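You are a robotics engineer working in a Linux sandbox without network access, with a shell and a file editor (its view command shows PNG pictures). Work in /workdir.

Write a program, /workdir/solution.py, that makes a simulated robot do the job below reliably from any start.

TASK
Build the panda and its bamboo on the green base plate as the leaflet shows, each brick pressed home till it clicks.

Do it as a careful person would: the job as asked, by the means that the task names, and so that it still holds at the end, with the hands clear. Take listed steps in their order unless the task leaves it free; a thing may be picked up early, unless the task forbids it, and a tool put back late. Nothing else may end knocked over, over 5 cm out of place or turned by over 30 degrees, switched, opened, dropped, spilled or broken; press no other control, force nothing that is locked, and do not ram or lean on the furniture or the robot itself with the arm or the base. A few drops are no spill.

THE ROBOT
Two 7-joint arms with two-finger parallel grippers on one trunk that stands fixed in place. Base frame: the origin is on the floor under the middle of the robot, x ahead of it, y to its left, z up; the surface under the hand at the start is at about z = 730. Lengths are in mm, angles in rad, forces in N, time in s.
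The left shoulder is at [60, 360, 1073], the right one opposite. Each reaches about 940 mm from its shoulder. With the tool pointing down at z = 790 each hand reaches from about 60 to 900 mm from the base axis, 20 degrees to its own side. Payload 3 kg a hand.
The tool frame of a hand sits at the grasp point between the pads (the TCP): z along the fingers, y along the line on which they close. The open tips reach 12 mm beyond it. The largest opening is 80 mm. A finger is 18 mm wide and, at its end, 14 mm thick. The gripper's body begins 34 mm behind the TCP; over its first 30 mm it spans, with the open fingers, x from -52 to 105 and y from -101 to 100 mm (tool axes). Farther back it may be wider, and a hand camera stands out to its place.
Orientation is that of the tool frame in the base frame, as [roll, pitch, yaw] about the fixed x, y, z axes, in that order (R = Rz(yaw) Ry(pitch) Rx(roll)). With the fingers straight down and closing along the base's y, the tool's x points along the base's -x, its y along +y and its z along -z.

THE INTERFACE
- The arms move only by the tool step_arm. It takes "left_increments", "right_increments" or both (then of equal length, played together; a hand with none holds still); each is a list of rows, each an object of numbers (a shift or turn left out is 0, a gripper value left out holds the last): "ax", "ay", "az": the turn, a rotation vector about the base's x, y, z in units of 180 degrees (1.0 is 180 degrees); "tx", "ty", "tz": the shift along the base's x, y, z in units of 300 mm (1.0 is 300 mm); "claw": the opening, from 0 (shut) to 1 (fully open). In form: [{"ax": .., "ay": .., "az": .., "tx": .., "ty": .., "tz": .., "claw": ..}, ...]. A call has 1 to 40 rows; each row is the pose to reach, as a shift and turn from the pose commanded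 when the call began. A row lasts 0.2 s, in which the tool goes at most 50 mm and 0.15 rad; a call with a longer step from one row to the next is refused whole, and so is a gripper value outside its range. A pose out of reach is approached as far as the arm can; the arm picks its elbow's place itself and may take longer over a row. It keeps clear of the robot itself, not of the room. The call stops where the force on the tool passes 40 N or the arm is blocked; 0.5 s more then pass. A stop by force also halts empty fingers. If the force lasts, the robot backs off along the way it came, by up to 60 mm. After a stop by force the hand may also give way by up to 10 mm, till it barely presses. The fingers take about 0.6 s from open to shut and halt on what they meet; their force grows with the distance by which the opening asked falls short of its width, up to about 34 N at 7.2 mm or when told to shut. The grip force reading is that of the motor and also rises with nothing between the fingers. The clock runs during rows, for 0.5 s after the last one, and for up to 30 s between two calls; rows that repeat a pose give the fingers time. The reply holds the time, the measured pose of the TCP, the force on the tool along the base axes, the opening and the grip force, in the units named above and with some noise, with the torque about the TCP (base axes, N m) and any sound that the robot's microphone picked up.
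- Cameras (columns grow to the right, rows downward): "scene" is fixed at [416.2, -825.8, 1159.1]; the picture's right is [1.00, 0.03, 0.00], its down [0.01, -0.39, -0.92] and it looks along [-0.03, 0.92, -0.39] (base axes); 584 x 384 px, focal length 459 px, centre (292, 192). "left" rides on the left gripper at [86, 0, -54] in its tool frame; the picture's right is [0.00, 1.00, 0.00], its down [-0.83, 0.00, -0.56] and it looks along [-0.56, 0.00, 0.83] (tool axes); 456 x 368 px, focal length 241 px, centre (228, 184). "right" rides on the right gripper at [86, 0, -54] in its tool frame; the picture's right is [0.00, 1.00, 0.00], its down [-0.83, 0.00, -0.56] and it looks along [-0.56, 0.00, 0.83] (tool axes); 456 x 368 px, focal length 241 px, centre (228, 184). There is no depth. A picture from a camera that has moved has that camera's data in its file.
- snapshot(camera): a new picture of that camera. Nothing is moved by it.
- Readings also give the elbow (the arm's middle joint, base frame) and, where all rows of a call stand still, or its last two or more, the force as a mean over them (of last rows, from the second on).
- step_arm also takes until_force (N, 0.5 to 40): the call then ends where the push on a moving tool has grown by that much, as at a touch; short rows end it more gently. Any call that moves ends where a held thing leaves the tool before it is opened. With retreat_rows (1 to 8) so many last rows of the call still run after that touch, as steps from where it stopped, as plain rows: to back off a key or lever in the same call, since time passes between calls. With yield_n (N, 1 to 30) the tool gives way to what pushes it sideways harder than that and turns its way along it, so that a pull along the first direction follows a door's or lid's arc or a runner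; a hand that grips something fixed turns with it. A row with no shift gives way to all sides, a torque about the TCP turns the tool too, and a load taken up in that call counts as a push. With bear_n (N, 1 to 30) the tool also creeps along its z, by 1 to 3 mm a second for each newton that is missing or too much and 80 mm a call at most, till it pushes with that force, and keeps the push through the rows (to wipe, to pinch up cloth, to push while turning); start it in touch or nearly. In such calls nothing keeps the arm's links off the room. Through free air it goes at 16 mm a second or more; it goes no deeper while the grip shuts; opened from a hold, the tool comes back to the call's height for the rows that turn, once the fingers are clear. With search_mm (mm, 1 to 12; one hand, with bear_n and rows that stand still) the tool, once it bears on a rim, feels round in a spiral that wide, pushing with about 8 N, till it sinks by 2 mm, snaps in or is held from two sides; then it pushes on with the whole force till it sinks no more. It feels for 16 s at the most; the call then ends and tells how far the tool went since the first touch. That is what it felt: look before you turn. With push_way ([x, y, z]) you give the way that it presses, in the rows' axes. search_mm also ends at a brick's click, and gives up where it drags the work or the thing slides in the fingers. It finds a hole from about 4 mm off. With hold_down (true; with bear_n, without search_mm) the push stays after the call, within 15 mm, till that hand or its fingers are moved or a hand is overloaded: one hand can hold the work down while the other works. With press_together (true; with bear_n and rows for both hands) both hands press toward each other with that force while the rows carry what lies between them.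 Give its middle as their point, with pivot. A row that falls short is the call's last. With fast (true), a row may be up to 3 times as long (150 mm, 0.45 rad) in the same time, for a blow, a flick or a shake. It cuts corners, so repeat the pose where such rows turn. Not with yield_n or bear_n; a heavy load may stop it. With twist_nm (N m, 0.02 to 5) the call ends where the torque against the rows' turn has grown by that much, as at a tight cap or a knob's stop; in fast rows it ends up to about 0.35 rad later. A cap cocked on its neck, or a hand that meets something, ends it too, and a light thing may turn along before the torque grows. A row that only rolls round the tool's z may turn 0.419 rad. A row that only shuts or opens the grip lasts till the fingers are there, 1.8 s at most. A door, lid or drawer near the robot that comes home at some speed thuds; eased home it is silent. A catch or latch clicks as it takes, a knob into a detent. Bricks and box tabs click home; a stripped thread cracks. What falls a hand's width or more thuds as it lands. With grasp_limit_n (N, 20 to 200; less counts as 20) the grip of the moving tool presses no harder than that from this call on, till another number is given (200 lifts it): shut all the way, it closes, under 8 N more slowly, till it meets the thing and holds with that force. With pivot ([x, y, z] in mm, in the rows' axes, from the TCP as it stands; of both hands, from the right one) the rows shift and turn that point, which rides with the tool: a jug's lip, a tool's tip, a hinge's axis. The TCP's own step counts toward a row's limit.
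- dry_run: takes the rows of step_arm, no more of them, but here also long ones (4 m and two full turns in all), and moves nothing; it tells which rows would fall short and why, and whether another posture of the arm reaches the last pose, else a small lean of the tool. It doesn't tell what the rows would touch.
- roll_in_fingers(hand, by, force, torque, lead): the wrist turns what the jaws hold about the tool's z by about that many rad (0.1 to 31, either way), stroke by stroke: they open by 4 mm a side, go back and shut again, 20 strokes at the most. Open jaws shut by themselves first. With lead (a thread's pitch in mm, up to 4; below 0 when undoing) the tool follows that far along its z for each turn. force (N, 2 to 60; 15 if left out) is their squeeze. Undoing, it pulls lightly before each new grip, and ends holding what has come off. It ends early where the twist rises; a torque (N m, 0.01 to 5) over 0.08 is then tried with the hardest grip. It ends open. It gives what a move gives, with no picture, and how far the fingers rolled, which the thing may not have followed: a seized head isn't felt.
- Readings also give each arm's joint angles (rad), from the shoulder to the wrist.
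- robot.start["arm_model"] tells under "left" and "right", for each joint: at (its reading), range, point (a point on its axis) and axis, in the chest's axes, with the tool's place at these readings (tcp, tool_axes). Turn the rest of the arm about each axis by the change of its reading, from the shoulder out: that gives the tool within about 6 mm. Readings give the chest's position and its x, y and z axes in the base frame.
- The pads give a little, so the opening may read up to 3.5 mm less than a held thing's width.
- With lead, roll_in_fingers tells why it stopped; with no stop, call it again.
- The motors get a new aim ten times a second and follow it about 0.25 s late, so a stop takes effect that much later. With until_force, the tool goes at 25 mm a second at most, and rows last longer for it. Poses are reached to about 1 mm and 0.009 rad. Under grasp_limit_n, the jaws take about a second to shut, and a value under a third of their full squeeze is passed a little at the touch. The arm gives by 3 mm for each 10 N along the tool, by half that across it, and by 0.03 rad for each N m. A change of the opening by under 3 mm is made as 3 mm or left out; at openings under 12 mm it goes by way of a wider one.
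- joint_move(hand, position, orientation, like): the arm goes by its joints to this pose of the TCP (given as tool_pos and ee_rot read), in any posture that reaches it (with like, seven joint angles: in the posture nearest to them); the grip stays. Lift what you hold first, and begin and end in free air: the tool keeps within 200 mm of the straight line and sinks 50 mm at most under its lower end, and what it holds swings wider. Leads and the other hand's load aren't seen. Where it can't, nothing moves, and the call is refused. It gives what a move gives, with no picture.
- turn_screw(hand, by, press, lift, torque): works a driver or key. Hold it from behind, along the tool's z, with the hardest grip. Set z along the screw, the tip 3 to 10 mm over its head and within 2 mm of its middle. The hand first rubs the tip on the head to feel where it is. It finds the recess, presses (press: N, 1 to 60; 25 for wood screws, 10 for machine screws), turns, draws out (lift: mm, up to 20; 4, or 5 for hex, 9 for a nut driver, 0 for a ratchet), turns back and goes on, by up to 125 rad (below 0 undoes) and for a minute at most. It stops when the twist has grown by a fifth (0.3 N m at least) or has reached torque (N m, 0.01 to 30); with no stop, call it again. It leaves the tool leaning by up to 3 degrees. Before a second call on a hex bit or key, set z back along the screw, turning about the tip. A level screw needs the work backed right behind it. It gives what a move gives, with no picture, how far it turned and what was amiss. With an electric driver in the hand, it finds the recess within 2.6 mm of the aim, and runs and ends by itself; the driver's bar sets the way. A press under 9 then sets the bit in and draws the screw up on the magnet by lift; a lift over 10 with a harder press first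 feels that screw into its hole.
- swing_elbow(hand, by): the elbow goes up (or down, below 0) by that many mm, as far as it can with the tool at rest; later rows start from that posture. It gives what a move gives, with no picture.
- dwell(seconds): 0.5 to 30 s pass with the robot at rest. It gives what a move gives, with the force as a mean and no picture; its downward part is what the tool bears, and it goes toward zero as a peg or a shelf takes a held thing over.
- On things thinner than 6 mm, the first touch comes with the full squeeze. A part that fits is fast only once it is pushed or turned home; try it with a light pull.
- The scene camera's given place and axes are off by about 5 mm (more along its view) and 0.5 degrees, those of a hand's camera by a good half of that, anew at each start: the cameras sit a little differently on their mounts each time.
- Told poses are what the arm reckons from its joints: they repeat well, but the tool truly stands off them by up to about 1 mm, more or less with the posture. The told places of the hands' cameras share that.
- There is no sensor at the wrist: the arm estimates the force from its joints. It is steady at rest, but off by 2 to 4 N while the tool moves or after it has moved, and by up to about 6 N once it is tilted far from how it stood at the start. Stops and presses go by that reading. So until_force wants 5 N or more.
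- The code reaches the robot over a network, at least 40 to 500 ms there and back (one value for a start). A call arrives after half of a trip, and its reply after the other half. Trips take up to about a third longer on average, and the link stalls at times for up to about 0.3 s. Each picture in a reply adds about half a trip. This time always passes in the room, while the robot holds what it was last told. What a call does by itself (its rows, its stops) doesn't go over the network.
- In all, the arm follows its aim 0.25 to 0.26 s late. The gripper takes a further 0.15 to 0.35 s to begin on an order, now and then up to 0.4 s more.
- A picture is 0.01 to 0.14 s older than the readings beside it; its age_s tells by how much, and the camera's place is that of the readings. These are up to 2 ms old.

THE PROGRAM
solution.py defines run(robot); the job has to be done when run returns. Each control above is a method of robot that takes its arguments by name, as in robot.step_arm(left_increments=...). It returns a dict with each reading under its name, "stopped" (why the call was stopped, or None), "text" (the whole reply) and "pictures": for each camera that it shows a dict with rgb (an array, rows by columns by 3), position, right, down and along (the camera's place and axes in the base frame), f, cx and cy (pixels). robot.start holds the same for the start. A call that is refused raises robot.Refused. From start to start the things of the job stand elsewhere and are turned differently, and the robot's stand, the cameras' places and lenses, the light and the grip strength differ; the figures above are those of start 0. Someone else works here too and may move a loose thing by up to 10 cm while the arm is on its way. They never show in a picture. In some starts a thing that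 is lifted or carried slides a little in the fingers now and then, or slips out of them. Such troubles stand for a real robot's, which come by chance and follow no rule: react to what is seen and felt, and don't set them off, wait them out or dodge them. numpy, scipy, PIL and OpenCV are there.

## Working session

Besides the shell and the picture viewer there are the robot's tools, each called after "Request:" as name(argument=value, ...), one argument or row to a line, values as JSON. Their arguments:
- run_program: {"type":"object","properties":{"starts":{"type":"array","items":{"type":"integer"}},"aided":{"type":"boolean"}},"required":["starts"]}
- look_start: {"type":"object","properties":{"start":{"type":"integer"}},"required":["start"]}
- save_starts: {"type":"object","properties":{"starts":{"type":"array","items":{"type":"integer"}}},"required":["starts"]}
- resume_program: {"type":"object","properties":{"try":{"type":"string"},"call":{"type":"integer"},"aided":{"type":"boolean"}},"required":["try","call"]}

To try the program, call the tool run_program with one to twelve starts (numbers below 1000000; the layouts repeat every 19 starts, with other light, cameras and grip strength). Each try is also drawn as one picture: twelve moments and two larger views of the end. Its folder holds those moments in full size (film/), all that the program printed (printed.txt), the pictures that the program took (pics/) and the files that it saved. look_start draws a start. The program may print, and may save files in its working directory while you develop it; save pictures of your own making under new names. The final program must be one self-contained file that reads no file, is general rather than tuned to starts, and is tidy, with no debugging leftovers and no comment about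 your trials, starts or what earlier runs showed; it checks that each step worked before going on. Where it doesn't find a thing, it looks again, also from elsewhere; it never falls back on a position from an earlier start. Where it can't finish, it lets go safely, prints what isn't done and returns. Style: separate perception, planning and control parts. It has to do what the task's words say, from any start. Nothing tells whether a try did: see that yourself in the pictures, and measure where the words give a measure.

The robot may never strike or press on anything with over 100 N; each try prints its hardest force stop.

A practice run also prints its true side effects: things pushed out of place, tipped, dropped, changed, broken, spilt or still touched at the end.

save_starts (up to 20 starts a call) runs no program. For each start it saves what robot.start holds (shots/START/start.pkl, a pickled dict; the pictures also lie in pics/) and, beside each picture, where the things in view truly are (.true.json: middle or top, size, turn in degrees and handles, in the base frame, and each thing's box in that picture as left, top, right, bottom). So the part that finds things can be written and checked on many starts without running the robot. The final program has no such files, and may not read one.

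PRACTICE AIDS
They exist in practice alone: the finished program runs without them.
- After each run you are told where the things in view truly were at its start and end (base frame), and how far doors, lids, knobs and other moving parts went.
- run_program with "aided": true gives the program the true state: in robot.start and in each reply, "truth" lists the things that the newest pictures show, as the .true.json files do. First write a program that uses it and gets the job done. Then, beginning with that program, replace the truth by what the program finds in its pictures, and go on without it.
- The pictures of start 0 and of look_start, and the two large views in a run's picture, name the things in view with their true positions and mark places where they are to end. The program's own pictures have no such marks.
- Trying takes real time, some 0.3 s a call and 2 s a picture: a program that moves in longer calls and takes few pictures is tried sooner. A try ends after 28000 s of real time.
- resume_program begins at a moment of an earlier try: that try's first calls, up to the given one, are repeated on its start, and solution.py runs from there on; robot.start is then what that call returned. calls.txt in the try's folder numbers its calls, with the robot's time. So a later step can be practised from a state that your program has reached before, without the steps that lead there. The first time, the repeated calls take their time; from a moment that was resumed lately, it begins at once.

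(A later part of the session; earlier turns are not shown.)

```bash
cd /workdir; cat src/h_path.py src/i_grips.py src/m_arm.py
```

```text
# ======================================================================================
# Planning: the hand's shape, the room round it, and paths
# ======================================================================================

FULL_OPENING = 80.0
TIP_REACH = 12.0            # of the fingertips beyond the TCP
FINGER_WIDTH = 18.0
FINGER_THICKNESS = 14.0
WRIST_DISTANCE = 210.0      # from the TCP back to the wrist's joints
POINTING_DOWN = np.diag([-1.0, 1.0, -1.0])
ROW_SHIFT, ROW_TURN = 46.0, 0.142


def box_surface(low, high, spacing):
    axes = [np.linspace(a, b, int(np.ceil((b - a) / spacing)) + 1) for a, b in zip(low, high)]
    grid = np.stack(np.meshgrid(*axes), -1).reshape(-1, 3)
    return grid[((grid == low) | (grid == high)).any(1)]


HAND_BODY = np.concatenate([
    box_surface((-32, -101, -107), (32, 101, -34), 12),     # the gripper
    box_surface((-54, -45, -93), (-32, 45, -52), 12),       # its connector box
    box_surface((32, -24, -110), (110, 24, -36), 12),       # the camera on its bracket
    box_surface((-50, -50, -300), (50, 50, -107), 20),      # the wrist
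])


@lru_cache(maxsize=None)
def finger_points(narrow, wide):
    """The space that the fingers sweep between two openings, in the tool frame."""
    finger = np.r_[box_surface((-FINGER_WIDTH / 2, narrow / 2, -9), (FINGER_WIDTH / 2, wide / 2 + FINGER_THICKNESS, TIP_REACH), 4),
                   box_surface((-10, narrow / 2 + 4, -34), (10, wide / 2 + 26, -12), 8)]
    return np.r_[finger, finger * (1, -1, 1)]


def finger_hulls(opening):
    """Corners of the pads and of the shanks above them, in the tool frame."""
    hulls = []
    for side in (np.array([1, 1, 1]), np.array([1, -1, 1])):
        inner = opening / 2
        hulls.append(side * box_corners((-9, inner, -9), (9, inner + FINGER_THICKNESS, TIP_REACH)))
        hulls.append(side * np.r_[box_corners((-9, inner + 6, -9), (9, inner + 16, -6)),
                                  box_corners((-11, inner, -45), (11, inner + 28, -32))])
    return hulls


def hand_rotation(yaw, lean=0.0, roll=0.0):
    """Fingers down, the camera behind them as seen along yaw; a lean tips the wrist away from the camera's side."""
    return turn((0, 0, yaw)) @ turn((0, lean, 0)) @ turn((roll, 0, 0)) @ POINTING_DOWN


class Room:
    """What a hand has to stay above: the table with its things, the loose bricks and the build."""

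    def __init__(self, scene, without=None):
        self.table = scene.table
        self.boxes = []
        for block in build_blocks(scene.seats):
            placed, half = scene.plate @ pose((block.x, block.y, 0)), np.array([block.columns, block.rows]) * PITCH / 2
            top = scene.level + block.z + block.height
            self.boxes += [(placed, half - PLAY, top), (placed, half - PITCH / 2 + STUD_RADIUS, top + STUD_HEIGHT)]
        for brick in scene.loose:
            if brick is not without:
                corners = apply(brick.pose, loose_model(brick.kind).corners())
                placed = flat_pose(*corners.mean(0), yaw_of(brick.pose))
                half = np.abs(apply(inverse(placed), corners)[:, :2]).max(0)
                self.boxes.append((placed, half + 3, corners[:, 2].max() + 1))

    def headroom(self, points, margin):
        """By how much the lowest of the points clears all that comes within the margin of it sideways."""
        floor = np.maximum(self.table.ground(points, margin + 1.5), self.table.tops(points, margin + 4))
        middle = points[:, :2].mean(0)
        radius = np.linalg.norm(points[:, :2] - middle, axis=1).max() + 2 * margin
        for placed, half, top in self.boxes:
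            if np.linalg.norm(placed[:2, 3] - middle) < radius + np.linalg.norm(half):
                over = (np.abs((points[:, :2] - placed[:2, 3]) @ placed[:2, :2]) < half + margin).all(1)
                floor[over] = np.maximum(floor[over], top)
        return float((points[:, 2] - floor).min())

    def admits(self, tool, narrow, wide):
        """Whether the hand can come straight down to this pose and work its fingers there."""
        return (self.headroom(apply(tool, finger_points(narrow, wide)), 0.8) > 0.3
                and self.headroom(apply(tool, HAND_BODY), 4) > 4)


def unwound(arm, tool):
    """A pose as position, tilt and yaw; the yaw is counted as the wrist has to turn, round its middle position."""
    _, _, z, w = Rotation.from_matrix(tool[:3, :3] @ POINTING_DOWN).as_quat()
    middle = easy_yaw(arm, tool[:3, 3])
    yaw = middle + wrapped(2 * np.arctan2(z, w) - middle)
    return np.r_[tool[:3, 3], turn_vector(turn((0, 0, -yaw)) @ tool[:3, :3] @ POINTING_DOWN), yaw]


def wound(state):
    return pose(state[:3], turn((0, 0, state[6])) @ turn(state[3:6]) @ POINTING_DOWN)


def easy_yaw(arm, position):
    x, y = position[:2] - arm.shoulder[:2]
    return np.arctan2(y, x) - arm.sign * np.pi / 4


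def strain(arm, tool):
    """A rough cost of a pose for the arm: 0 where it is at ease, infinite where it can't be reached."""
    wrist = apply(tool, (0, 0, -WRIST_DISTANCE)) - arm.shoulder
    near, far = np.linalg.norm(wrist[:2]), np.linalg.norm(wrist)
    twist = abs(unwound(arm, tool)[6] - easy_yaw(arm, tool[:3, 3]))
    if near < 235 or far > 880 or twist > 2.95:
        return np.inf
    return max(0, 290 - near) / 25 + max(0, far - 790) / 25 + max(0, twist - 2.2) * 3


def efforts(states):
    """How many rows each stretch between the states takes."""
    change = np.diff(states, axis=0)
    return np.maximum(np.linalg.norm(change[:, :3], axis=1) / ROW_SHIFT,
                      (np.linalg.norm(change[:, 3:6], axis=1) + np.abs(change[:, 6])) / ROW_TURN)


def rows_along(states):
    """Poses for the rows along a line of states, with a gentle start and end."""
    done = np.r_[0, np.cumsum(efforts(states) + 1e-9)]
    count = int(np.ceil(done[-1]))
    shares = np.arange(1, count + 1) / count if count < 2 else np.r_[np.arange(0.5, count) / count, 1]
    return [wound(state) for state in np.stack([np.interp(shares * done[-1], done, column) for column in states.T], 1)]


def plan_route(arm, room, start, goal, load):
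    """Rows that go up from start, across low over all that is in the way, and down to goal."""
    ends = np.array([unwound(arm, start), unwound(arm, goal)])
    states = np.linspace(*ends, int(efforts(ends)[0] * 2.5) + 2)
    outward = states[:, :2] - arm.shoulder[:2]
    radii = np.linalg.norm(outward, axis=1)
    least = np.linspace(*np.minimum(radii[[0, -1]], 330), len(states))
    states[:, :2] += outward * np.maximum(least / radii - 1, 0)[:, None]
    if room is None:
        needed = np.full(len(states), ends[:, 2].max())
    else:
        shape = np.r_[HAND_BODY, load]
        needed = np.array([state[2] + 9 - room.headroom(apply(wound(state), shape), 12) for state in states])
    way = np.r_[0, np.cumsum(np.linalg.norm(np.diff(states[:, :2], axis=0), axis=1) + 100 * np.abs(np.diff(states[:, 6])))]
    apart = np.abs(way[:, None] - way)
    floor = (needed - np.maximum(apart - 35, 0)).max(1)
    states[:, 2] = np.maximum.reduce([floor, np.full(len(states), ends[:, 2].min()),
                                      ends[0, 2] - apart[0], ends[1, 2] - apart[-1]])
    legs = [np.array([ends[0], states[0]]), states, np.array([states[-1], ends[1]])]
    return [row for leg in legs if efforts(leg).sum() > 0.01 for row in rows_along(leg)] or [goal]
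# ======================================================================================
# Planning: grips
# ======================================================================================

PICK_GAP = 5.5              # between each open finger and the brick to be picked
RELEASE_GAP = 4.0
CHANGE_OF_ARM = 0.3         # costs are in units of about 8 s

# tool: the hand's pose in the brick's frame; width: of the brick between the fingers.
Grip = namedtuple("Grip", "tool width cost")
# A brick is taken with the hand at pick, its fingers open this far; place is the hand's pose at the seat.
Move = namedtuple("Move", "arm brick pick width opening place", defaults=[None])


def tip_height(kind):
    """Of the fingertips over a held brick's underside: clear of the studs round a brick, low on a thin plate."""
    return 1.4 if is_thin(kind) else 7.5


def make_grip(kind, quarter, lean=0.0, offset=0.0, roll=0.0, skew=0.0):
    """A grip with the camera on one of the brick's four sides, or None where the brick is too wide that way."""
    length, width = 2 * half_size(kind)[::-1 if quarter % 2 else 1]
    if width + 2 * PICK_GAP > FULL_OPENING or abs(offset) > length / 2 - 3.5:
        return None
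    yaw = quarter * np.pi / 2
    rotation = hand_rotation(yaw + skew, lean, roll)
    pad_depth = (kind.height - tip_height(kind)) / 2
    height = tip_height(kind) + pad_depth * np.cos(lean) + FINGER_WIDTH / 2 * abs(np.sin(lean))
    pad = np.array([offset * np.cos(yaw), offset * np.sin(yaw), height])
    cost = 3 * abs(lean) + 6 * abs(roll) + 4 * abs(skew) + abs(offset) / 10 + width / 100
    return Grip(pose(pad - rotation[:, 2] * (TIP_REACH - pad_depth), rotation), width, cost)


def seat_grips(scene, seat):
    """The grips with which a brick can be pressed onto its seat. The camera should see much of the build."""
    room, target = Room(scene), scene.plate @ seat_pose(seat)
    leans = (0,) if is_thin(seat.kind) else (0, -12, -16, 15)
    grips = []
    for quarter, lean, offset in product(range(4), np.radians(leans), (0, 4.5, -4.5)):
        grip = make_grip(seat.kind, quarter, lean, offset)
        if grip and room.admits(target @ grip.tool, grip.width, grip.width + 2 * RELEASE_GAP):
            camera_side = (seat_pose(seat) @ grip.tool)[:2, 0]
            grips.append(grip._replace(cost=grip.cost + max(0, camera_side @ seat_pose(seat)[:2, 3]) / 200))
    return grips


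def turned_alike(kind):
    """The turns after which a brick of this kind looks the same."""
    return [flat_pose(0, 0, 0, yaw) for yaw in np.arange(0, 2 * np.pi - 0.1, symmetry(kind))]


@lru_cache(maxsize=None)
def seat_poses(seat):
    return [seat_pose(seat) @ alike for alike in turned_alike(seat.kind)]


def unlike(moves):
    """The moves that ask for another posture than those before them."""
    earlier = []
    for move in moves:
        if not any(move.arm is other.arm and all(a is None or np.linalg.norm(difference(a, b)[3:]) < 0.19 for a, b in
                                                 ((move.pick, other.pick), (move.place, other.place))) for other in earlier):
            earlier.append(move)
            yield move


def travel_cost(arm, first, last):
    return efforts(np.array([unwound(arm, first), unwound(arm, last)]))[0] / 40


def direct_moves(scene, seat, brick, arms):
    """Ways to take a brick so that the same hand can seat it, the best first."""
    if is_aslant(brick.pose):
        return
    options = []
    target = scene.plate @ seat_pose(seat)
    for grip, arm, alike in product(seat_grips(scene, seat), arms, turned_alike(seat.kind)):
        pick, place = brick.pose @ alike @ grip.tool, target @ grip.tool
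        cost = grip.cost + strain(arm, pick) + strain(arm, place)
        if cost < np.inf:
            cost += travel_cost(arm, arm.tool, pick) + travel_cost(arm, pick, place) + CHANGE_OF_ARM * arm.parked
            options.append((cost, Move(arm, brick, pick, grip.width, grip.width + 2 * PICK_GAP, place)))
    room = Room(scene, without=brick)
    for _, move in sorted(options, key=lambda option: option[0]):
        if room.admits(move.pick, move.width, move.opening):
            yield move


def loose_moves(scene, brick, arms):
    """Ways to take a brick at all, the best first: also leaning, off its middle or askew."""
    kind, options = brick.kind, []
    thin = is_thin(kind)
    upright = flat_pose(*brick.pose[:3, 3], yaw_of(brick.pose))
    tilt = difference(brick.pose, upright)
    frames = [(1 - share, nudged(upright, share * tilt)) for share in ((1, 0.6, 0.2) if is_aslant(brick.pose) else (1,))]
    leans = np.radians((0, 12, -12, 24) if thin else (0, 12, -12, 24, 34))
    offsets = (0, 6, -6) if kind.length == 2 else (0, 12, -12)
    twists = np.radians([(0, 0), (10, 0), (-10, 0), (0, 20), (0, -20)])
    for quarter, lean, offset, (roll, skew) in product(range(4), leans, offsets, twists):
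        grip = make_grip(kind, quarter, lean, offset, roll, skew)
        if grip is None:
            continue
        opening = grip.width + 2 * PICK_GAP + round(FINGER_WIDTH * abs(np.sin(skew)) + 12 * abs(np.sin(roll)))
        for (misfit, frame), arm in product(frames, arms):
            pick = frame @ grip.tool
            cost = grip.cost + 0.5 * misfit + strain(arm, pick)
            if cost < np.inf and opening <= FULL_OPENING:
                cost += travel_cost(arm, arm.tool, pick) + CHANGE_OF_ARM * arm.parked
                options.append((cost, Move(arm, brick, pick, grip.width, opening)))
    room, queue = Room(scene, without=brick), []
    for order, (cost, move) in enumerate(sorted(options, key=lambda option: option[0])):
        while queue and queue[0][0] <= cost:
            yield heappop(queue)[2]
        lift = max(0, 0.9 - room.headroom(apply(move.pick, finger_points(move.width, move.opening)), 0.8))
        move = move._replace(pick=raised(move.pick, lift))
        bite = pad_bite(move)
        if bite > (2.0 if thin else 6.0) and room.admits(move.pick, move.width, move.opening):
            heappush(queue, (cost + max(0, (5 if thin else 10) - bite) * 0.5, order, move))
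    while queue:
        yield heappop(queue)[2]


def pad_bite(move):
    """How far the higher of the two fingertips reaches down the brick's side."""
    tips = apply(inverse(move.brick.pose) @ move.pick, [(0, side * move.width / 2, TIP_REACH) for side in (1, -1)])
    return move.brick.kind.height - tips[:, 2].max()


def resting_spots(scene, seat, kind, arm, held, arms):
    """Free places on the mat where this hand can put the brick down for a better grip, the best first."""
    table, room, options = scene.table, Room(scene), []
    here = arm.tool @ held
    size = np.linalg.norm(half_size(kind))
    body = box_surface((*-half_size(kind), 0), (*half_size(kind), 0), 8)
    middle = np.mean([other.shoulder[:2] for other in arms], 0) + (390, 0)
    for place in table.places[::6, ::6].reshape(-1, 2):
        if table.within_mat(place) > size + 20:
            options.append((np.linalg.norm(place - middle) + 0.6 * np.linalg.norm(place - here[:2, 3]), place))
    for spare in (32, 20):
        for _, place in sorted(options, key=lambda option: option[0]):
            if room.headroom(apply(flat_pose(*place, scene.level, yaw_of(here)), body * (0, 0, 0)), size + spare) < -1:
                continue
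            for change in (0, 0.5, -0.5, 1.0, -1.0, 1.5, -1.5):
                spot = flat_pose(*place, scene.level, yaw_of(here) + change)
                tool = spot @ inverse(held)
                if strain(arm, tool) < 1 and room.headroom(apply(tool, HAND_BODY), 4) > 4:
                    laid = LooseBrick([Sighting(kind, spot, 1.0)])
                    if kind != seat.kind or next(direct_moves(scene, seat, laid, arms), None):
                        yield spot
                        break


def neighbour_side(scene, seat):
    """The way from the bricks that stand flush with the seat, in the base frame, and how high they rise over it."""
    block, away, rise = seat_block(seat), np.zeros(3), 0.0
    for other in map(seat_block, scene.seats):
        apart = np.array([block.x - other.x, block.y - other.y])
        gaps = np.abs(apart) - np.array([block.columns + other.columns, block.rows + other.rows]) * PITCH / 2
        if other.z + other.height > block.z + 1 and gaps.max() < 1:
            away[:2] += np.sign(apart) * (gaps > -1)
            rise = max(rise, other.z + other.height + STUD_HEIGHT - block.z)
    return scene.plate[:3, :3] @ np.clip(away, -1, 1), rise


def studs_under(scene, seat):
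    """How many studs go into the brick on this seat."""
    block = seat_block(seat)
    studs = edge_model(build_blocks(scene.seats)).studs - (block.x, block.y, block.z)
    return int((np.abs(studs) < (block.columns * PITCH / 2, block.rows * PITCH / 2, 1)).all(1).sum())


def squared_in_fingers(kind, held):
    """A brick's pose in the tool frame once the pads have centred it and turned its sides to them."""
    across = held[:3, np.abs(held[1, :2]).argmax()]
    swing = np.cross(across, (0, np.sign(across[1]), 0))
    middle = middle_of(kind, held)
    swing *= np.arcsin(np.linalg.norm(swing)) / max(np.linalg.norm(swing), 1e-9)
    return pose(middle * (1, 0, 1), turn(swing) @ held[:3, :3]) @ pose((0, 0, -kind.height / 2))
# ======================================================================================
# Control: one arm with its camera
# ======================================================================================

ARM_STIFFNESS = 2.3         # N for each mm that the aim lies under the hand
OUTWARD_STRAY = 0.15        # mm for each of those mm
SMALLEST_STEPS = np.array([1, 1, 1, 0.009, 0.009, 0.009])


class Setback(Exception):
    """A step didn't work; the job can go on after a new look."""


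class Arm:
    """Moves one hand to absolute poses and takes its pictures."""

    def __init__(self, robot, side):
        self.robot, self.side = robot, side
        self.sign = 1 if side == "left" else -1
        self.clicked = False                # since this was last reset
        self.shoulder = np.array(robot.start["arm_model"][side]["point"][0]) + robot.start["chest position"]
        self.read(robot.start)
        self.aim = self.tool                # the pose commanded last
        told = robot.start["pictures"][side]
        axes = Rotation.from_matrix(np.stack([told["right"], told["down"], told["along"]], 1)).as_matrix()
        self.mount = inverse(self.tool) @ pose(told["position"], axes)
        self.tint = None                    # of the mat, in this camera
        self.kind = self.held = None        # the brick in the fingers, and its pose in the tool frame
        self.parked = False

    def read(self, reply):
        def reading(name):
            return np.array(reply[f"{self.side}_{name}"], float)
        self.tool = pose(reading("tool_pos"), Rotation.from_euler("xyz", reading("ee_rot")).as_matrix())
        self.force = reading("wrist_force")
        self.opening = float(reading("gripper_width"))
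        self.stopped = bool(reply.get("stopped"))
        self.clicked |= "click" in str(reply.get("heard", ""))

    def rows(self, poses, opening=None):
        steps = [difference(target, self.aim) / ([300.0] * 3 + [np.pi] * 3) for target in poses]
        claw = {} if opening is None else {"claw": float(np.clip(opening / FULL_OPENING, 0, 1))}
        return {f"{self.side}_increments": [dict(zip(("tx", "ty", "tz", "ax", "ay", "az"), map(float, step)), **claw)
                                            for step in steps]}

    def play(self, poses, opening=None, **options):
        """One call through these poses. Tells whether it ran to its end."""
        self.read(self.robot.step_arm(**self.rows(poses, opening), **options))
        self.aim = self.tool if self.stopped else poses[-1]
        self.parked = False
        return not self.stopped

    def follow(self, path, opening=None):
        """Goes through the poses in free air."""
        while path:
            count = next((i for i, p in enumerate(path[:40]) if np.linalg.norm(difference(p, self.aim)[3:]) > 2.8), 40)
            if not self.play(path[:count], opening):
                raise Setback(f"the {self.side} hand was stopped on its way")
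            path = path[count:]
        miss = difference(self.tool, self.aim)
        if np.linalg.norm(miss[:3]) > 2.5 or np.linalg.norm(miss[3:]) > 0.02:
            self.aim = self.tool
        if np.linalg.norm(miss[:3]) > 5 or np.linalg.norm(miss[3:]) > 0.05:
            raise Setback(f"the {self.side} hand fell short of its aim")

    def line_to(self, *targets):
        states = np.array([unwound(self, tool) for tool in (self.aim, *targets)])
        return [row for index in range(len(targets)) for row in rows_along(states[index:index + 2])]

    def route_to(self, goal, room):
        load = finger_points(0, FULL_OPENING)
        if self.kind:
            load = np.r_[load, apply(self.held, box_surface((*-half_size(self.kind), 0), (*half_size(self.kind), 0), 12))]
        return plan_route(self, room, self.aim, goal, load)

    def reaches(self, *goals):
        """Whether the arm can go to these poses in turn, each time coming from above."""
        path, last = [], self.aim
        for goal in goals:
            ends = np.array([unwound(self, last), unwound(self, raised(goal, 50))])
            states = np.linspace(*ends, int(abs(ends[1, 6] - ends[0, 6]) / 0.8) + 3)[1:]
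            outward = states[:-1, :2] - self.shoulder[:2]
            states[:-1, :2] += outward * np.maximum(330 / np.linalg.norm(outward, axis=1, keepdims=True) - 1, 0)
            path += [*map(wound, states), goal]
            last = goal
        try:
            return "fall short" not in self.robot.dry_run(**self.rows(path))["text"]
        except self.robot.Refused:
            return False

    def feel_along(self, targets, step, force, opening=None):
        """Goes through the poses in steps of so many mm. Tells whether it met something on the way."""
        path = []
        for start, target in zip([self.aim, *targets], targets):
            change = difference(target, start)
            count = int(max(np.linalg.norm(change[:3]) / step, np.linalg.norm(change[3:]) / 0.06)) + 1
            path += [nudged(start, change * i / count) for i in range(1, count + 1)]
        return not self.play(path, opening, until_force=force)

    def bearing(self, touch, force):
        """The aim that bears with this force, given the aim that just touches. The arm gives, and strays outward."""
        inward = np.r_[self.shoulder[:2] - touch[:2, 3], 0]
        return pose((OUTWARD_STRAY * inward / np.linalg.norm(inward) - (0, 0, 1)) * force / ARM_STIFFNESS) @ touch

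    def press(self, touch, force):
        """Pushes down till the force is reached, and eases off."""
        if not self.feel_along([touch, self.bearing(touch, force + 10)], 1.6, force):
            self.play([self.tool] * 2)

    def trim_steps(self, target):
        """The change of aim that takes the hand from where it is to the target, in the arm's own smallest steps."""
        steps = difference(target, self.tool) / SMALLEST_STEPS
        return np.trunc(steps + 0.38 * np.sign(steps)) * SMALLEST_STEPS

    def set_fingers(self, opening):
        self.play([self.aim], opening)

    def look(self):
        view = View(self.robot.snapshot(camera=self.side)["pictures"][self.side], self.tool, self.mount)
        for hull in finger_hulls(self.opening):
            view.hidden |= view.outline(apply(self.tool, hull), grow=3)
        return view

    def hidden_with_load(self, view):
        if self.kind is None:
            return view.hidden
        return view.hidden | view.outline(apply(self.tool @ self.held, loose_model(self.kind).corners()), grow=3)

    def camera_over(self, point, distance, yaw, lean=0.0):
        """The hand's pose in which its camera looks at the point from that far."""
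        rotation = hand_rotation(yaw, lean)
        return pose(point - rotation @ apply(self.mount, (0, 0, distance)), rotation)
```

```bash
cd /workdir; cat src/n_builder.py; ./lg 021
```

```text
# ======================================================================================
# Control: the job
# ======================================================================================

SURVEY_HEIGHT = 1030.0
SURVEY_LEAN = np.radians(20)
LOOK_HEIGHT = 45.0          # of the hand over its grip, for the close look
NEIGHBOUR_GAP = 2.5         # kept to the bricks beside a seat on the way down
NEIGHBOUR_PUSH = 0.5        # then they serve as a guide
ENGAGED_HEIGHT = 2.4        # a brick that comes lower over its seat has the studs in it
STUD_FORCE = 2.3            # that it takes to push one stud in
GRIP_HOLDS = 27.0           # under a harder push a brick slides in the fingers
TIP_FORCE = 30.0
ROCK_ANGLE = 0.018
SEARCH_OFFSETS = ((0, 0), (-1.1, 0), (1.1, 0), (0, 1), (0, -1), (-2.2, 0), (2.2, 0))    # along the hand's x and y


class Builder:
    def __init__(self, robot):
        self.arms = [Arm(robot, "right"), Arm(robot, "left")]
        self.scene = Scene()

    # ---- Moving about ------------------------------------------------------------------

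    def room(self):
        return Room(self.scene) if self.scene.table and self.scene.plate is not None else None

    def go(self, arm, goal, opening=None):
        self.make_way_for(arm)
        arm.follow(arm.route_to(goal, self.room()), opening)

    def park(self, arm):
        if not arm.parked:
            arm.follow(arm.route_to(pose((380, arm.sign * 500, SURVEY_HEIGHT), hand_rotation(0)), self.room()))
            arm.parked = True

    def make_way_for(self, arm):
        for other in self.arms:
            if other is not arm:
                self.park(other)

    def can_reach(self, arm, *goals):
        self.make_way_for(arm)
        return arm.reaches(*goals)

    # ---- Getting to know the scene -----------------------------------------------------

    def survey(self, arm, shift=0.0):
        """Views of this arm's half of the table."""
        views = []
        for x, y in ((390, 400), (660, 400), (660, 130), (390, 130)):
            self.go(arm, pose((x + shift, arm.sign * (y + shift), SURVEY_HEIGHT), hand_rotation(0, SURVEY_LEAN)), FULL_OPENING)
            views.append(arm.look())
        arm.tint = arm.tint or mat_tint(views)
        return [(view, colour_maps(view, arm.tint)) for view in views]

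    def explore(self):
        scene = self.scene
        for shift in (0, -50, 50):
            looks = {arm: self.survey(arm, shift) for arm in self.arms}
            every = [look for own in looks.values() for look in own]
            if scene.find_plate(every):
                break
        else:
            raise Setback("the base plate isn't to be seen")
        scene.table = TableMap(every, scene.level)
        for arm in reversed(self.arms):
            self.calibrate(arm)
            for view, _ in looks[arm]:
                view.camera = view.tool @ arm.mount
        scene.table = TableMap(every, scene.level)
        scene.take_stock(every)
        scene.table = TableMap(every, scene.level)
        self.choose_front()

    def calibrate(self, arm):
        """Finds how the camera sits on the hand, from views of the base plate and a touch of its studs."""
        scene, model, shots = self.scene, edge_model(build_blocks(())), []
        easy = easy_yaw(arm, scene.plate[:3, 3]) + arm.sign * 0.4
        for turn_, lean, aside in ((-1.1, 0, 45), (0, 0.3, -45), (1.1, 0, 0), (0.4, -0.2, 45), (-0.5, 0, -45), (0, 0, 0)):
            yaw = easy + arm.sign * turn_
            tool = arm.camera_over(scene.plate[:3, 3] + turn((0, 0, yaw))[:, 1] * aside, 185, yaw, lean)
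            if len(shots) < 3 and self.room().admits(raised(tool, -25), 0, FULL_OPENING) and self.can_reach(arm, tool):
                self.go(arm, tool)
                view = arm.look()
                fit = fit_pose(model, [view], slide_to_match(view, model, scene.plate, 20)[1], [8, 8, 8, 0.03, 0.03, 0.03])
                fit = fit_pose(model, [view], fit.pose, [8, 8, 8, 0.03, 0.03, 0.03])
                if fit.support > 0.5:
                    shots.append((view, fit))
                    scene.set_plate(fit.pose)
        if len(shots) < 2:
            raise Setback("the base plate isn't where it was seen")
        studs = PLATE_HEIGHT + STUD_HEIGHT + TIP_REACH
        touches = [pose(scene.plate[:3, 3] + (0, 0, studs), hand_rotation(yaw)) for yaw in unwound(arm, arm.tool)[6] + np.array([0, -0.8, 0.8, -1.6, 1.6])]
        touch = next(tool for tool in touches if self.room().headroom(apply(tool, HAND_BODY), 4) > 4 and self.can_reach(arm, tool))
        self.go(arm, raised(touch, 15), 30)
        if not arm.feel_along([raised(touch, -15)], 2, 5):
            raise Setback("the base plate wasn't felt")
        scene.level = arm.tool[2, 3] - studs
        arm.follow(arm.line_to(raised(arm.aim, 40)))
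        arm.mount, plate = solve_mount(shots, arm.mount, scene.level)
        scene.set_plate(plate)

    def choose_front(self):
        """The plate has two long sides; its front is the one that leaves the hands more at ease."""
        scene = self.scene

        def cost(plate):
            trial, total = copy(scene), 0.0
            trial.plate, trial.loose = plate, []
            for index, seat in enumerate(LEAFLET):
                trial.seats = LEAFLET[:index]
                grips = seat_grips(trial, seat)
                costs = [min([8.0] + [grip.cost + strain(arm, plate @ seat_pose(seat) @ grip.tool) for grip in grips])
                         for arm in self.arms]
                total += 5 * min(costs) + min(max(costs), 2)
            return total
        scene.plate = min((scene.plate @ alike for alike in turned_alike(BASE_PLATE)), key=cost)

    def look_round(self, point):
        """Takes stock again near a point, from above."""
        scene, looks = self.scene, []
        arm = min(self.arms, key=lambda arm: np.linalg.norm(arm.shoulder[:2] - point[:2]) + 150 * arm.parked)
        for yaw in easy_yaw(arm, point) + arm.sign * np.array([0.8, -0.4, 2.0, 0.2, -1.2]):
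            tool = arm.camera_over(np.r_[point[:2], scene.level], 330, yaw, SURVEY_LEAN)
            if len(looks) < 2 and self.room().admits(raised(tool, -20), 0, FULL_OPENING) and self.can_reach(arm, tool):
                self.go(arm, tool, FULL_OPENING)
                view = arm.look()
                looks.append((view, colour_maps(view, arm.tint)))
        scene.take_stock(looks)

    # ---- Taking a brick ----------------------------------------------------------------

    def choose_move(self, seat, bricks):
        """The best way to take one of the bricks, and whether it can go straight to its seat."""
        for brick in bricks:
            for move in islice(unlike(direct_moves(self.scene, seat, brick, self.arms)), 6):
                if self.can_reach(move.arm, move.pick, move.place):
                    return move, True
        for brick in bricks:
            for move in islice(unlike(loose_moves(self.scene, brick, self.arms)), 30):
                if self.can_reach(move.arm, move.pick):
                    return move, False
        raise Setback(f"no hand gets at the {seat.kind.name}")

    def candidates(self, kind):
        """The loose bricks of a kind, the nearest first; else the one that most looks like it."""
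        scene = self.scene
        bricks = [brick for brick in scene.loose if brick.kind == kind]
        if bricks:
            return sorted(bricks, key=lambda brick: np.linalg.norm(brick.pose[:2, 3] - scene.plate[:2, 3]))
        spare = Counter(brick.kind for brick in scene.loose) - Counter(seat.kind for seat in LEAFLET[len(scene.seats):])
        return sorted((brick for brick in scene.loose if kind in brick.sightings and spare[brick.kind]),
                      key=lambda brick: brick.quality - brick.sightings[kind].quality)[:1]

    def approach(self, seat):
        """Brings a hand over a brick for the seat, and makes sure of that brick's kind and pose."""
        scene = self.scene
        for _ in range(8):
            bricks = self.candidates(seat.kind)
            if not bricks:
                scene.take_stock([look for arm in self.arms for look in self.survey(arm)])
                bricks = self.candidates(seat.kind)
            if not bricks:
                raise Setback(f"no {seat.kind.name} is to be seen")
            if bricks[0].kind == seat.kind:
                move, direct = self.choose_move(seat, bricks)
            else:
                move, direct = self.choose_move(seat._replace(kind=bricks[0].kind), bricks)
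            arm, old = move.arm, move.brick
            self.go(arm, raised(move.pick, LOOK_HEIGHT), move.opening)
            sighting = identify_loose(arm.look(), scene.table, old)
            scene.loose.remove(old)
            if sighting.quality < 0.45:
                self.look_round(old.pose[:3, 3])
                continue
            brick = LooseBrick([sighting])
            scene.loose.append(brick)
            change = difference(brick.pose, old.pose)
            if brick.kind == old.kind == seat.kind and np.abs(change[:3]).max() < 12 and np.abs(change[3:]).max() < 0.25:
                moves = direct_moves(scene, seat, brick, [arm]) if direct else loose_moves(scene, brick, [arm])
                for new in islice(moves, 12):
                    if np.linalg.norm(difference(new.pick, move.pick)[3:]) < 0.4:
                        return new, direct
        raise Setback(f"no {seat.kind.name} could be made out")

    def pick(self, move):
        arm, scene = move.arm, self.scene
        touched = arm.feel_along([raised(move.pick, 26), move.pick], 5, 7, move.opening)
        if touched and arm.tool[2, 3] > move.pick[2, 3] + 2:
            raise Setback("a finger met something on its way down")
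        arm.set_fingers(0)
        if abs(arm.opening - (move.width - 1)) > 2.5:
            raise Setback("the fingers missed the brick")
        scene.loose.remove(move.brick)
        arm.kind, arm.held = move.brick.kind, squared_in_fingers(move.brick.kind, inverse(arm.tool) @ move.brick.pose)

    def check_held(self, arm):
        """Looks at the brick in the fingers. Gives the view."""
        view = arm.look()
        fit = locate_held(view, arm.kind, arm.held)
        if arm.opening < PITCH - 4:
            arm.kind = arm.held = None
            raise Setback("the brick slipped out of the fingers")
        arm.held = inverse(arm.tool) @ fit.pose
        if is_thin(arm.kind):
            arm.held = squared_in_fingers(arm.kind, arm.held)
        return view

    def put_down(self, arm, seat):
        """Lays the held brick on a free part of the mat."""
        scene = self.scene
        arm.follow(arm.line_to(raised(arm.aim, 35)))
        self.check_held(arm)
        spots = islice(resting_spots(scene, seat, arm.kind, arm, arm.held, self.arms), 20)
        spot = next((spot for spot in spots if self.can_reach(arm, spot @ inverse(arm.held))), None)
        if spot is None:
            raise Setback("there is no room to put the brick down")
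        self.go(arm, raised(spot @ inverse(arm.held), 30))
        self.check_held(arm)
        arm.feel_along([raised(spot @ inverse(arm.held), -4)], 3, 5)
        laid = arm.tool @ arm.held
        scene.loose.append(LooseBrick([Sighting(arm.kind, flat_pose(*laid[:2, 3], scene.level, yaw_of(laid)), 1.0)]))
        self.release(arm)

    def release(self, arm):
        arm.set_fingers(min(arm.opening + 2 * RELEASE_GAP + 1, FULL_OPENING))
        arm.kind = arm.held = None
        arm.follow(arm.line_to(raised(arm.aim, 25)))

    # ---- Seating a brick ---------------------------------------------------------------

    def seat_target(self, arm, seat):
        """The seat's pose, turned the way in which the held brick suits it best."""
        scene, room = self.scene, Room(self.scene)
        width = round(arm.opening + 0.8)
        options = []
        for local in seat_poses(seat):
            tool = scene.plate @ local @ inverse(arm.held)
            if room.admits(raised(tool, 2), width, width + 2 * RELEASE_GAP):
                camera_side = (inverse(scene.plate) @ tool)[:2, 0]
                options.append((strain(arm, tool) + travel_cost(arm, arm.tool, tool)
                                + max(0, camera_side @ local[:2, 3]) / 200, local))
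        return [local for cost, local in sorted(options, key=lambda option: option[0]) if cost < np.inf]

    def find_build(self, arm):
        """Looks for the base plate anew, from higher up."""
        scene = self.scene
        for yaw, distance in product(unwound(arm, arm.tool)[6] + np.array([0, 1.2, -1.2]), (330, 420)):
            tool = arm.camera_over(scene.plate[:3, 3], distance, yaw, SURVEY_LEAN * (arm.kind is None))
            if self.room().admits(raised(tool, -30), 0, FULL_OPENING) and self.can_reach(arm, tool):
                self.go(arm, tool)
                view = arm.look()
                fit = search_build(view, scene.seats, scene.plate, arm.hidden_with_load(view))
                if fit:
                    scene.set_plate(fit.pose)
                    return
        raise Setback("the base plate isn't to be found")

    def lower_onto(self, arm, home, away):
        """Brings the held brick down to just over the studs, and steers out the arm's own error."""
        aside, tool = (pose(away * gap) @ home @ inverse(arm.held) for gap in (NEIGHBOUR_GAP, -NEIGHBOUR_PUSH))
        if arm.feel_along([raised(aside, arm.tool[2, 3] - tool[2, 3] - 4), raised(aside, 12), raised(tool, 9)], 5, 7):
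            raise Setback("the brick met something over its seat")
        for height in (8, 7, 6):
            steps = arm.trim_steps(raised(tool, height))
            if not np.delete(steps, 2).any():
                break
            arm.play([nudged(arm.aim, steps)])

    def press_held(self, arm, seat, home):
        """Presses the held brick straight towards its home pose. If it doesn't sink, rocking eases it onto the studs."""
        def height():
            return (arm.tool @ arm.held - home)[2, 3]

        needed = STUD_FORCE * studs_under(self.scene, seat)
        touch = raised(arm.aim, 2 - height())
        arm.press(touch, np.clip(needed + 10, 16, GRIP_HOLDS))
        for corner in ((1, 1), (-1, -1), (1, -1), (-1, 1)):
            if arm.clicked or height() < ENGAGED_HEIGHT - 1 or needed < GRIP_HOLDS / 2:
                break
            rocked = home @ pose(rotation=turn(ROCK_ANGLE * np.array([*corner, 0]))) @ inverse(home)
            goal = arm.bearing(raised(rocked @ touch, height() - 2), np.clip(needed + 6, 16, GRIP_HOLDS - 3))
            arm.feel_along([goal], 2.5, 35)
        if arm.aim[2, 3] < arm.tool[2, 3] - 2:
            arm.play([raised(touch, height() - 2)] * 2)
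        return height()

    def press_with_fingertips(self, arm, kind, home):
        """Presses on a brick that sits on its studs with the shut fingers, end by end."""
        rotation = arm.tool[:3, :3]
        end = half_size(kind)[0] - PITCH
        for along in (0.0, end / 2, -end / 2, 0.0, end, -end, 0.0):
            spot = apply(home, (along, 0, kind.height + STUD_HEIGHT))
            tool = pose(spot - TIP_REACH * rotation[:, 2], rotation)
            arm.follow(arm.line_to(raised(tool, 10)), 0)
            arm.press(raised(tool, 2), TIP_FORCE)
            arm.follow(arm.line_to(raised(arm.aim, 10)))
            if arm.clicked:
                break

    def seat_held(self, arm, seat):
        """Tells whether the held brick clicked onto its seat. If not, it is still held."""
        scene = self.scene
        away, rise = neighbour_side(scene, seat)
        hover, local, offsets = max(22, rise + 8), None, list(SEARCH_OFFSETS)
        for _ in range(len(offsets) + 3):
            options = self.seat_target(arm, seat)
            if not any(option is local for option in options):
                local = next((o for o in options if self.can_reach(arm, scene.plate @ o @ inverse(arm.held))), None)
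                if local is None:
                    return False
            over = pose(away * NEIGHBOUR_GAP + (0, 0, hover)) @ scene.plate @ local @ inverse(arm.held)
            if np.linalg.norm(difference(over, arm.tool)[:3]) > 5:
                self.go(arm, over)
            view = self.check_held(arm)
            fit = locate_build(view, scene.seats, scene.plate, arm.hidden_with_load(view))
            if fit is None:
                self.find_build(arm)
                local = None
                continue
            scene.set_plate(fit.pose)
            if not any(option is local for option in self.seat_target(arm, seat)):
                continue
            home = fit.pose @ local
            arm.clicked = False
            self.lower_onto(arm, pose(flat_pose(0, 0, 0, yaw_of(arm.tool))[:3, :2] @ offsets.pop(0)) @ home, away)
            height = self.press_held(arm, seat, home)
            if arm.clicked or height < ENGAGED_HEIGHT:
                scene.seats += (seat,)
                self.release(arm)
                if not arm.clicked:
                    self.press_with_fingertips(arm, seat.kind, home)
                if not arm.clicked:
                    raise Setback("the brick didn't click")
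                return True
            arm.follow(arm.line_to(raised(arm.aim, hover - height)))
            if not offsets:
                break
        return False

    def fit_brick(self, seat):
        for _ in range(8):
            arm = None
            try:
                move, direct = self.approach(seat)
                arm = move.arm
                self.pick(move)
                if direct and self.seat_held(arm, seat):
                    return
                self.put_down(arm, seat)
            except Setback as setback:
                print(f"step {seat.step}: {setback}")
                self.recover(arm, seat)
                if seat in self.scene.seats:
                    return
        raise Setback(f"the {seat.kind.name} of step {seat.step} couldn't be fitted")

    def recover(self, arm, seat):
        if arm is None:
            return
        if arm.kind and arm.opening > PITCH - 4:
            self.put_down(arm, seat)
        else:
            arm.kind = arm.held = None
            arm.set_fingers(min(max(arm.opening, 30) + 10, FULL_OPENING))
            arm.follow(arm.line_to(raised(arm.aim, 40)))
            self.look_round(arm.tool[:3, 3])

    def build(self):
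        self.explore()
        for seat in LEAFLET:
            self.fit_brick(seat)
        for arm in self.arms:
            self.park(arm)


def run(robot):
    Builder(robot).build()
 0.0 == seat 10 black 1x2 cpu 1 call 327
 0.0 move left black 1x2 direct [488.2 414.7 755.7] w 32.0 lean 0
 539.5 SETBACK the left hand fell short of its aim
 539.5 move left black 1x2 direct [488.2 414.7 755.7] w 32.0 lean 0
 541.1 #0 identify black 1x2 -> 0.79 [491.9 409.7 736 ] [0.9 -1.4 -0.2 -0.1 -0.1 -28.6]
 544.5 feel 7 free
 549.9 #1 held 0.64 [-0.6 0.2 0.5 1 0 -0.2]
 549.9 #1 build 0.63 [3.1 -0.2 0.1 -0.3 0.4 7.5]
 552.7 feel 7 free rel [-0.7 -0.8 8.8] [-4.9 -1.6 -1 ]
 553.7 lower_onto [-0.3 1.2 0.6] rel [-0.7 0.8 7.8] [-2.9 -0.6 -1 ]
 554.7 lower_onto [-0.4 0.9 -0.1] rel [-0.5 -0.5 7.8] [-2.9 -0.6 -1 ]
 557.9 feel 16.0 free rel [-0.4 1.1 -9.3] [-2.9 -0.6 -1 ]
 559.1 press [0.5 0 1.8] rel [-0.3 1.1 -9.2] [-2.9 -0.6 -1 ]
 567.6 feel 30.0 free
 568.8 press [0.5 0 1.3]
 574.9 feel 30.0 free
 576.1 press [0.2 -0.5 0.9]
 582.4 feel 30.0 free
 583.6 press [0.2 0.7 1 ]
 589.8 feel 30.0 free
 591.0 press [-1.1 0.1 1.2]
 597.1 feel 30.0 free
 598.4 press [0.4 0.7 0.5]
 604.6 feel 30.0 free
 605.8 press [-0.3 -0.4 2 ]
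 611.9 feel 30.0 free
 613.1 press [1.3 -1.4 0.6]
 614.1 SETBACK the didn't click
 623.6 stock 8 of 8 G2x2(640 -168 736 q2.3) W1x2(378 -140 736 q2.1) G2x2(515 -351 736 q2.3) B2x2(288 -136 736 q2.2) W1x2(299 387 736 q2.3) W2x6(612 -287 736 q2.2) B2x2(29
 623.6 == seat 11 white 1x2 cpu 3 call 380
 623.6 move left white 1x2 direct [375.1 -143.7 755.6] w 32.0 lean 0
 627.6 #4 identify white 1x2 -> 0.86 [377.7 -140.9 736.1] [-0.9 -0.1 -0.1 -0 0.1 -0.2]
 630.9 feel 7 free
 635.9 #5 held 0.77 [0.4 0.2 -1 -1.9 0 1.2]
 635.9 #5 build 0.40 [-0.1 0.3 0 0.3 0.7 3.1]
 638.6 feel 7 free rel [-0.2 -0.1 9.5] [-7.9 3.5 -2.6]
 639.6 lower_onto [0.8 -0.6 0.5] rel [1.1 0.4 8.5] [1.1 3.5 -2.6]
 640.6 lower_onto [0.1 0.5 0.8] rel [-0.2 0.1 7.6] [1.1 5.5 -2.6]
 641.5 lower_onto [0.2 -0.4 1.2] rel [-0 -0.2 6.8] [3.1 -2.7 -2.6]
 643.7 feel 16.0 touch rel [-0.1 -0.4 6.7] [3.1 -2.7 -2.6]
 644.7 #6 held 0.76 [0.1 0 -0.1 -1.5 0 0.5]
 644.7 #6 build 0.43 [0 0.3 -0 -0.9 1 -3.5]
 647.6 feel 7 free rel [-0.3 -0.3 8.6] [3 -2.2 0.4]
 650.4 feel 16.0 touch rel [-1.5 -1 6.4] [3 -2.2 0.4]
 651.3 #7 held 0.75 [0 0 -0 -1.2 0 0.4]
 651.3 #7 build 0.42 [0 0.1 -0.1 -0.6 0.2 0.5]
 654.1 feel 7 free rel [1.7 0.1 8.2] [3 0 -0.5]
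 656.4 feel 16.0 touch rel [1.8 -0.1 6.9] [3 -3 -0.5]
 657.5 #8 held 0.75 [0.1 0 -0.1 -0.6 0.1 -0.2]
 657.5 #8 build 0.42 [-0.3 0.2 0.1 -0.5 0.4 1.9]
 660.2 feel 7 free rel [-0.4 0.5 8.9] [2.9 -1.3 -2.3]
 661.2 lower_onto [0.4 0.1 1 ] rel [0.8 1.4 7.5] [2.9 -1.3 -2.3]
 663.5 feel 16.0 touch rel [0.6 1 6.5] [2.9 -0.3 -2.3]
 664.5 #9 held 0.73 [0 -0 0 -0.5 0.1 -0.3]
 664.5 #9 build 0.41 [0.1 0.2 0.1 -0.3 0.3 0.5]
 667.3 feel 7 free rel [-0.2 -1.1 8.6] [-6.1 -0.9 6.5]
 668.2 lower_onto [0.8 -0.6 1.2] rel [0.8 -1.1 8.6] [2.9 1.1 -0.5]
 670.7 feel 16.0 touch rel [0.8 -1.3 6.7] [2.9 0.1 -2.5]
 671.7 #10 held 0.74 [-0 0 0 -0.6 0 -0.2]
 671.7 #10 build 0.43 [0.4 -0.3 0.4 -0.7 0.6 -2.3]
 674.5 feel 7 free rel [-2.4 -0.2 8.7] [2.8 1.7 -0 ]
 675.5 lower_onto [0.1 -0.6 1 ] rel [-0.8 -0.7 7.8] [2.8 0.7 2 ]
 676.5 lower_onto [-0.4 -0.4 0.8] rel [-2.3 0.5 6.9] [2.8 0.7 -0 ]
 679.1 feel 16.0 touch rel [-2.8 0.9 4.7] [2.8 -0.3 -0 ]
 680.0 #11 held 0.76 [-0.2 -0 0.1 -0.6 0 0.1]
 680.0 #11 build 0.41 [-0.5 0.3 -0 0.4 0.1 2.8]
 682.9 feel 7 free rel [3.4 -0.5 8.3] [2.8 0.3 -2.9]
 683.9 lower_onto [0.5 0 0.2] rel [2.4 -0.9 8.6] [2.8 1.3 -2.9]
 684.9 lower_onto [1.1 0.4 1.2] rel [2.3 0.3 6.5] [2.8 1.3 -2.9]
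 687.1 feel 16.0 touch rel [2.3 -0.2 6.4] [2.8 -0.7 -2.9]
 689.0 #12 held 0.80 [-0 0 0 -0.6 0 0.1]
 693.9 #13 held 0.74 [-0.4 0 0.2 -0.3 -0 0.2]
 697.8 feel 5 touch
 700.2 move left white 1x2 direct [410.5 12.3 755.6] w 32.0 lean 0
 702.2 #14 identify white 1x2 -> 0.78 [405.5 13.2 736.2] [-0.5 -0.1 0.1 0 0.1 10.3]
 705.6 feel 7 free
 711.9 #15 held 0.69 [0.2 0.2 -0.4 -0.4 0.1 0.3]
 711.9 #15 build None None
 715.1 #16 build 0.50 [-1.2 0.3 0.7 0.4 0.5 -13.1]
 715.1 #16 build 0.50 [0.1 0.2 0.7 0.4 0.5 36.9]
 715.1 #16 build 0.50 [-1 2 0.8 0.4 0.5 -62.9]
 715.1 #16 build None None
 715.1 #16 build None None
 715.1 #16 build 0.50 [0.1 0.2 0.8 0.4 0.5 86 ]
 715.1 #16 SEARCH [0.1 0.2 0.8 0.3 0.5 -5.6]
 721.8 #17 held 0.73 [0.2 -0 5.5 1.5 -0 -0.8]
 721.8 #17 build 0.43 [0.5 -1.4 -0.2 -0.8 0.8 2.3]
 724.2 feel 7 free rel [0.8 0.2 9.3] [1.9 0.5 7.6]
 725.1 lower_onto [0.3 0.4 -0.8] rel [0.5 0.4 7.9] [1.9 -1.5 -0.4]
 727.4 feel 16.0 touch rel [0.4 0.2 6.1] [-0.1 -1.5 -0.4]
 728.4 #18 held 0.75 [-0.1 -0 -0 1.1 -0 -0.8]
 728.4 #18 build 0.41 [-0.5 1.1 -0.1 -1.1 0.5 1.3]
 731.3 feel 7 free rel [-0.8 -0.7 8.6] [1.9 -2.6 -0.9]
 732.3 lower_onto [0.2 -1.2 1.2] rel [-1.1 0.6 7.8] [1.9 -0.6 -2.9]
 734.7 feel 16.0 touch rel [-0.9 0.3 5.8] [1.9 -0.6 -2.9]
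 735.7 #19 held 0.76 [-0.2 -0.1 0 1 -0 -0.6]
 735.7 #19 build None None
 739.1 #20 build 0.52 [-0.6 -1.4 0 0.4 1.6 -2.5]
 739.1 #20 build 0.50 [1 0.4 0.3 0.5 1.5 48.7]
 739.1 #20 build 0.50 [-0.3 0.4 0.2 0.4 1.5 -51 ]
 739.1 #20 build None None
 739.1 #20 build None None
 739.1 #20 build 0.50 [0.4 -1.8 0.1 0.3 0.8 90.9]
 739.1 #20 SEARCH [0.7 -1.6 0 0.5 1.6 5.9]
 746.4 #21 held 0.76 [0 -0 -0 0.7 -0 -0.1]
 746.4 #21 build None None
 749.6 #22 build 0.51 [-0.2 1.1 0.4 0.4 1.5 -6.9]
 749.6 #22 build 0.51 [1.1 0.8 0.3 0.4 1.6 43.6]
 749.6 #22 build 0.51 [-0.2 1 0.3 0.4 1.6 -55.9]
 749.6 #22 build None None
 749.6 #22 build None None
 749.6 #22 build 0.50 [0.7 1.5 1.2 0.3 0.9 83.6]
 749.6 #22 SEARCH [-0.2 1.1 0.4 0.4 1.5 1.5]
 756.8 #23 held 0.76 [-0 -0 -0 0.6 -0 -0.1]
 756.8 #23 build None None
 760.2 #24 build 0.50 [0 0.7 0.7 0.2 1.2 -11.3]
 760.2 #24 build 0.50 [-0.1 0.5 0.6 0.2 1 34.7]
 760.2 #24 build 0.50 [0.1 0.7 0.7 0.2 1.2 -60.2]
 760.2 #24 build None None
 760.2 #24 build None None
 760.2 #24 build 0.50 [1.1 0.2 0.5 0.1 0.9 82.3]
 760.2 #24 SEARCH [0.1 0.7 0.7 0.3 1.2 -1.8]
 767.2 #25 held 0.75 [0.1 -0 -0.1 0.4 -0 0.2]
 767.2 #25 build 0.40 [-0.4 -1 0 0.2 0.4 -4.4]
 770.1 feel 7 free rel [0.6 0.2 9.6] [7 -3.2 -3.6]
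 771.1 lower_onto [0.2 -0.6 0.5] rel [2 0.4 6.9] [-4 -4.2 -3.5]
 773.5 feel 16.0 touch rel [2 0 5.9] [-2 -5.4 -1.5]
 774.5 #26 held 0.75 [-0 -0 0 0.2 0 0.1]
 774.5 #26 build 0.41 [0.3 0.4 -0.4 -0.7 0.6 -1 ]
 777.2 feel 7 free rel [0.1 1.3 8.1] [-4 3.6 -0.7]
 779.7 feel 16.0 touch rel [0.3 0.5 6.1] [-4 3.6 -0.7]
 780.8 #27 held 0.73 [0.4 -0 -0.4 1.7 -0 -0.7]
 780.8 #27 build 0.42 [0.5 0.1 0.4 -0.8 1.4 -0.1]
 783.5 feel 7 free rel [-0.1 -1.7 8.6] [5 3.8 -0.8]
 786.1 feel 16.0 touch rel [0.9 -1.7 5.3] [3 3.8 -0.8]
 787.1 #28 held 0.75 [-0.2 -0 0.1 1.3 -0.1 -0.4]
 787.1 #28 build 0.42 [-0.9 0.1 -0.1 -0.1 1.1 -0.3]
 790.2 feel 7 free rel [-2.7 0.1 9.5] [-2 -7.7 0.9]
 791.1 lower_onto [-0.8 -0.2 1.5] rel [-1.6 0.3 8.4] [-3 0.5 0.9]
```

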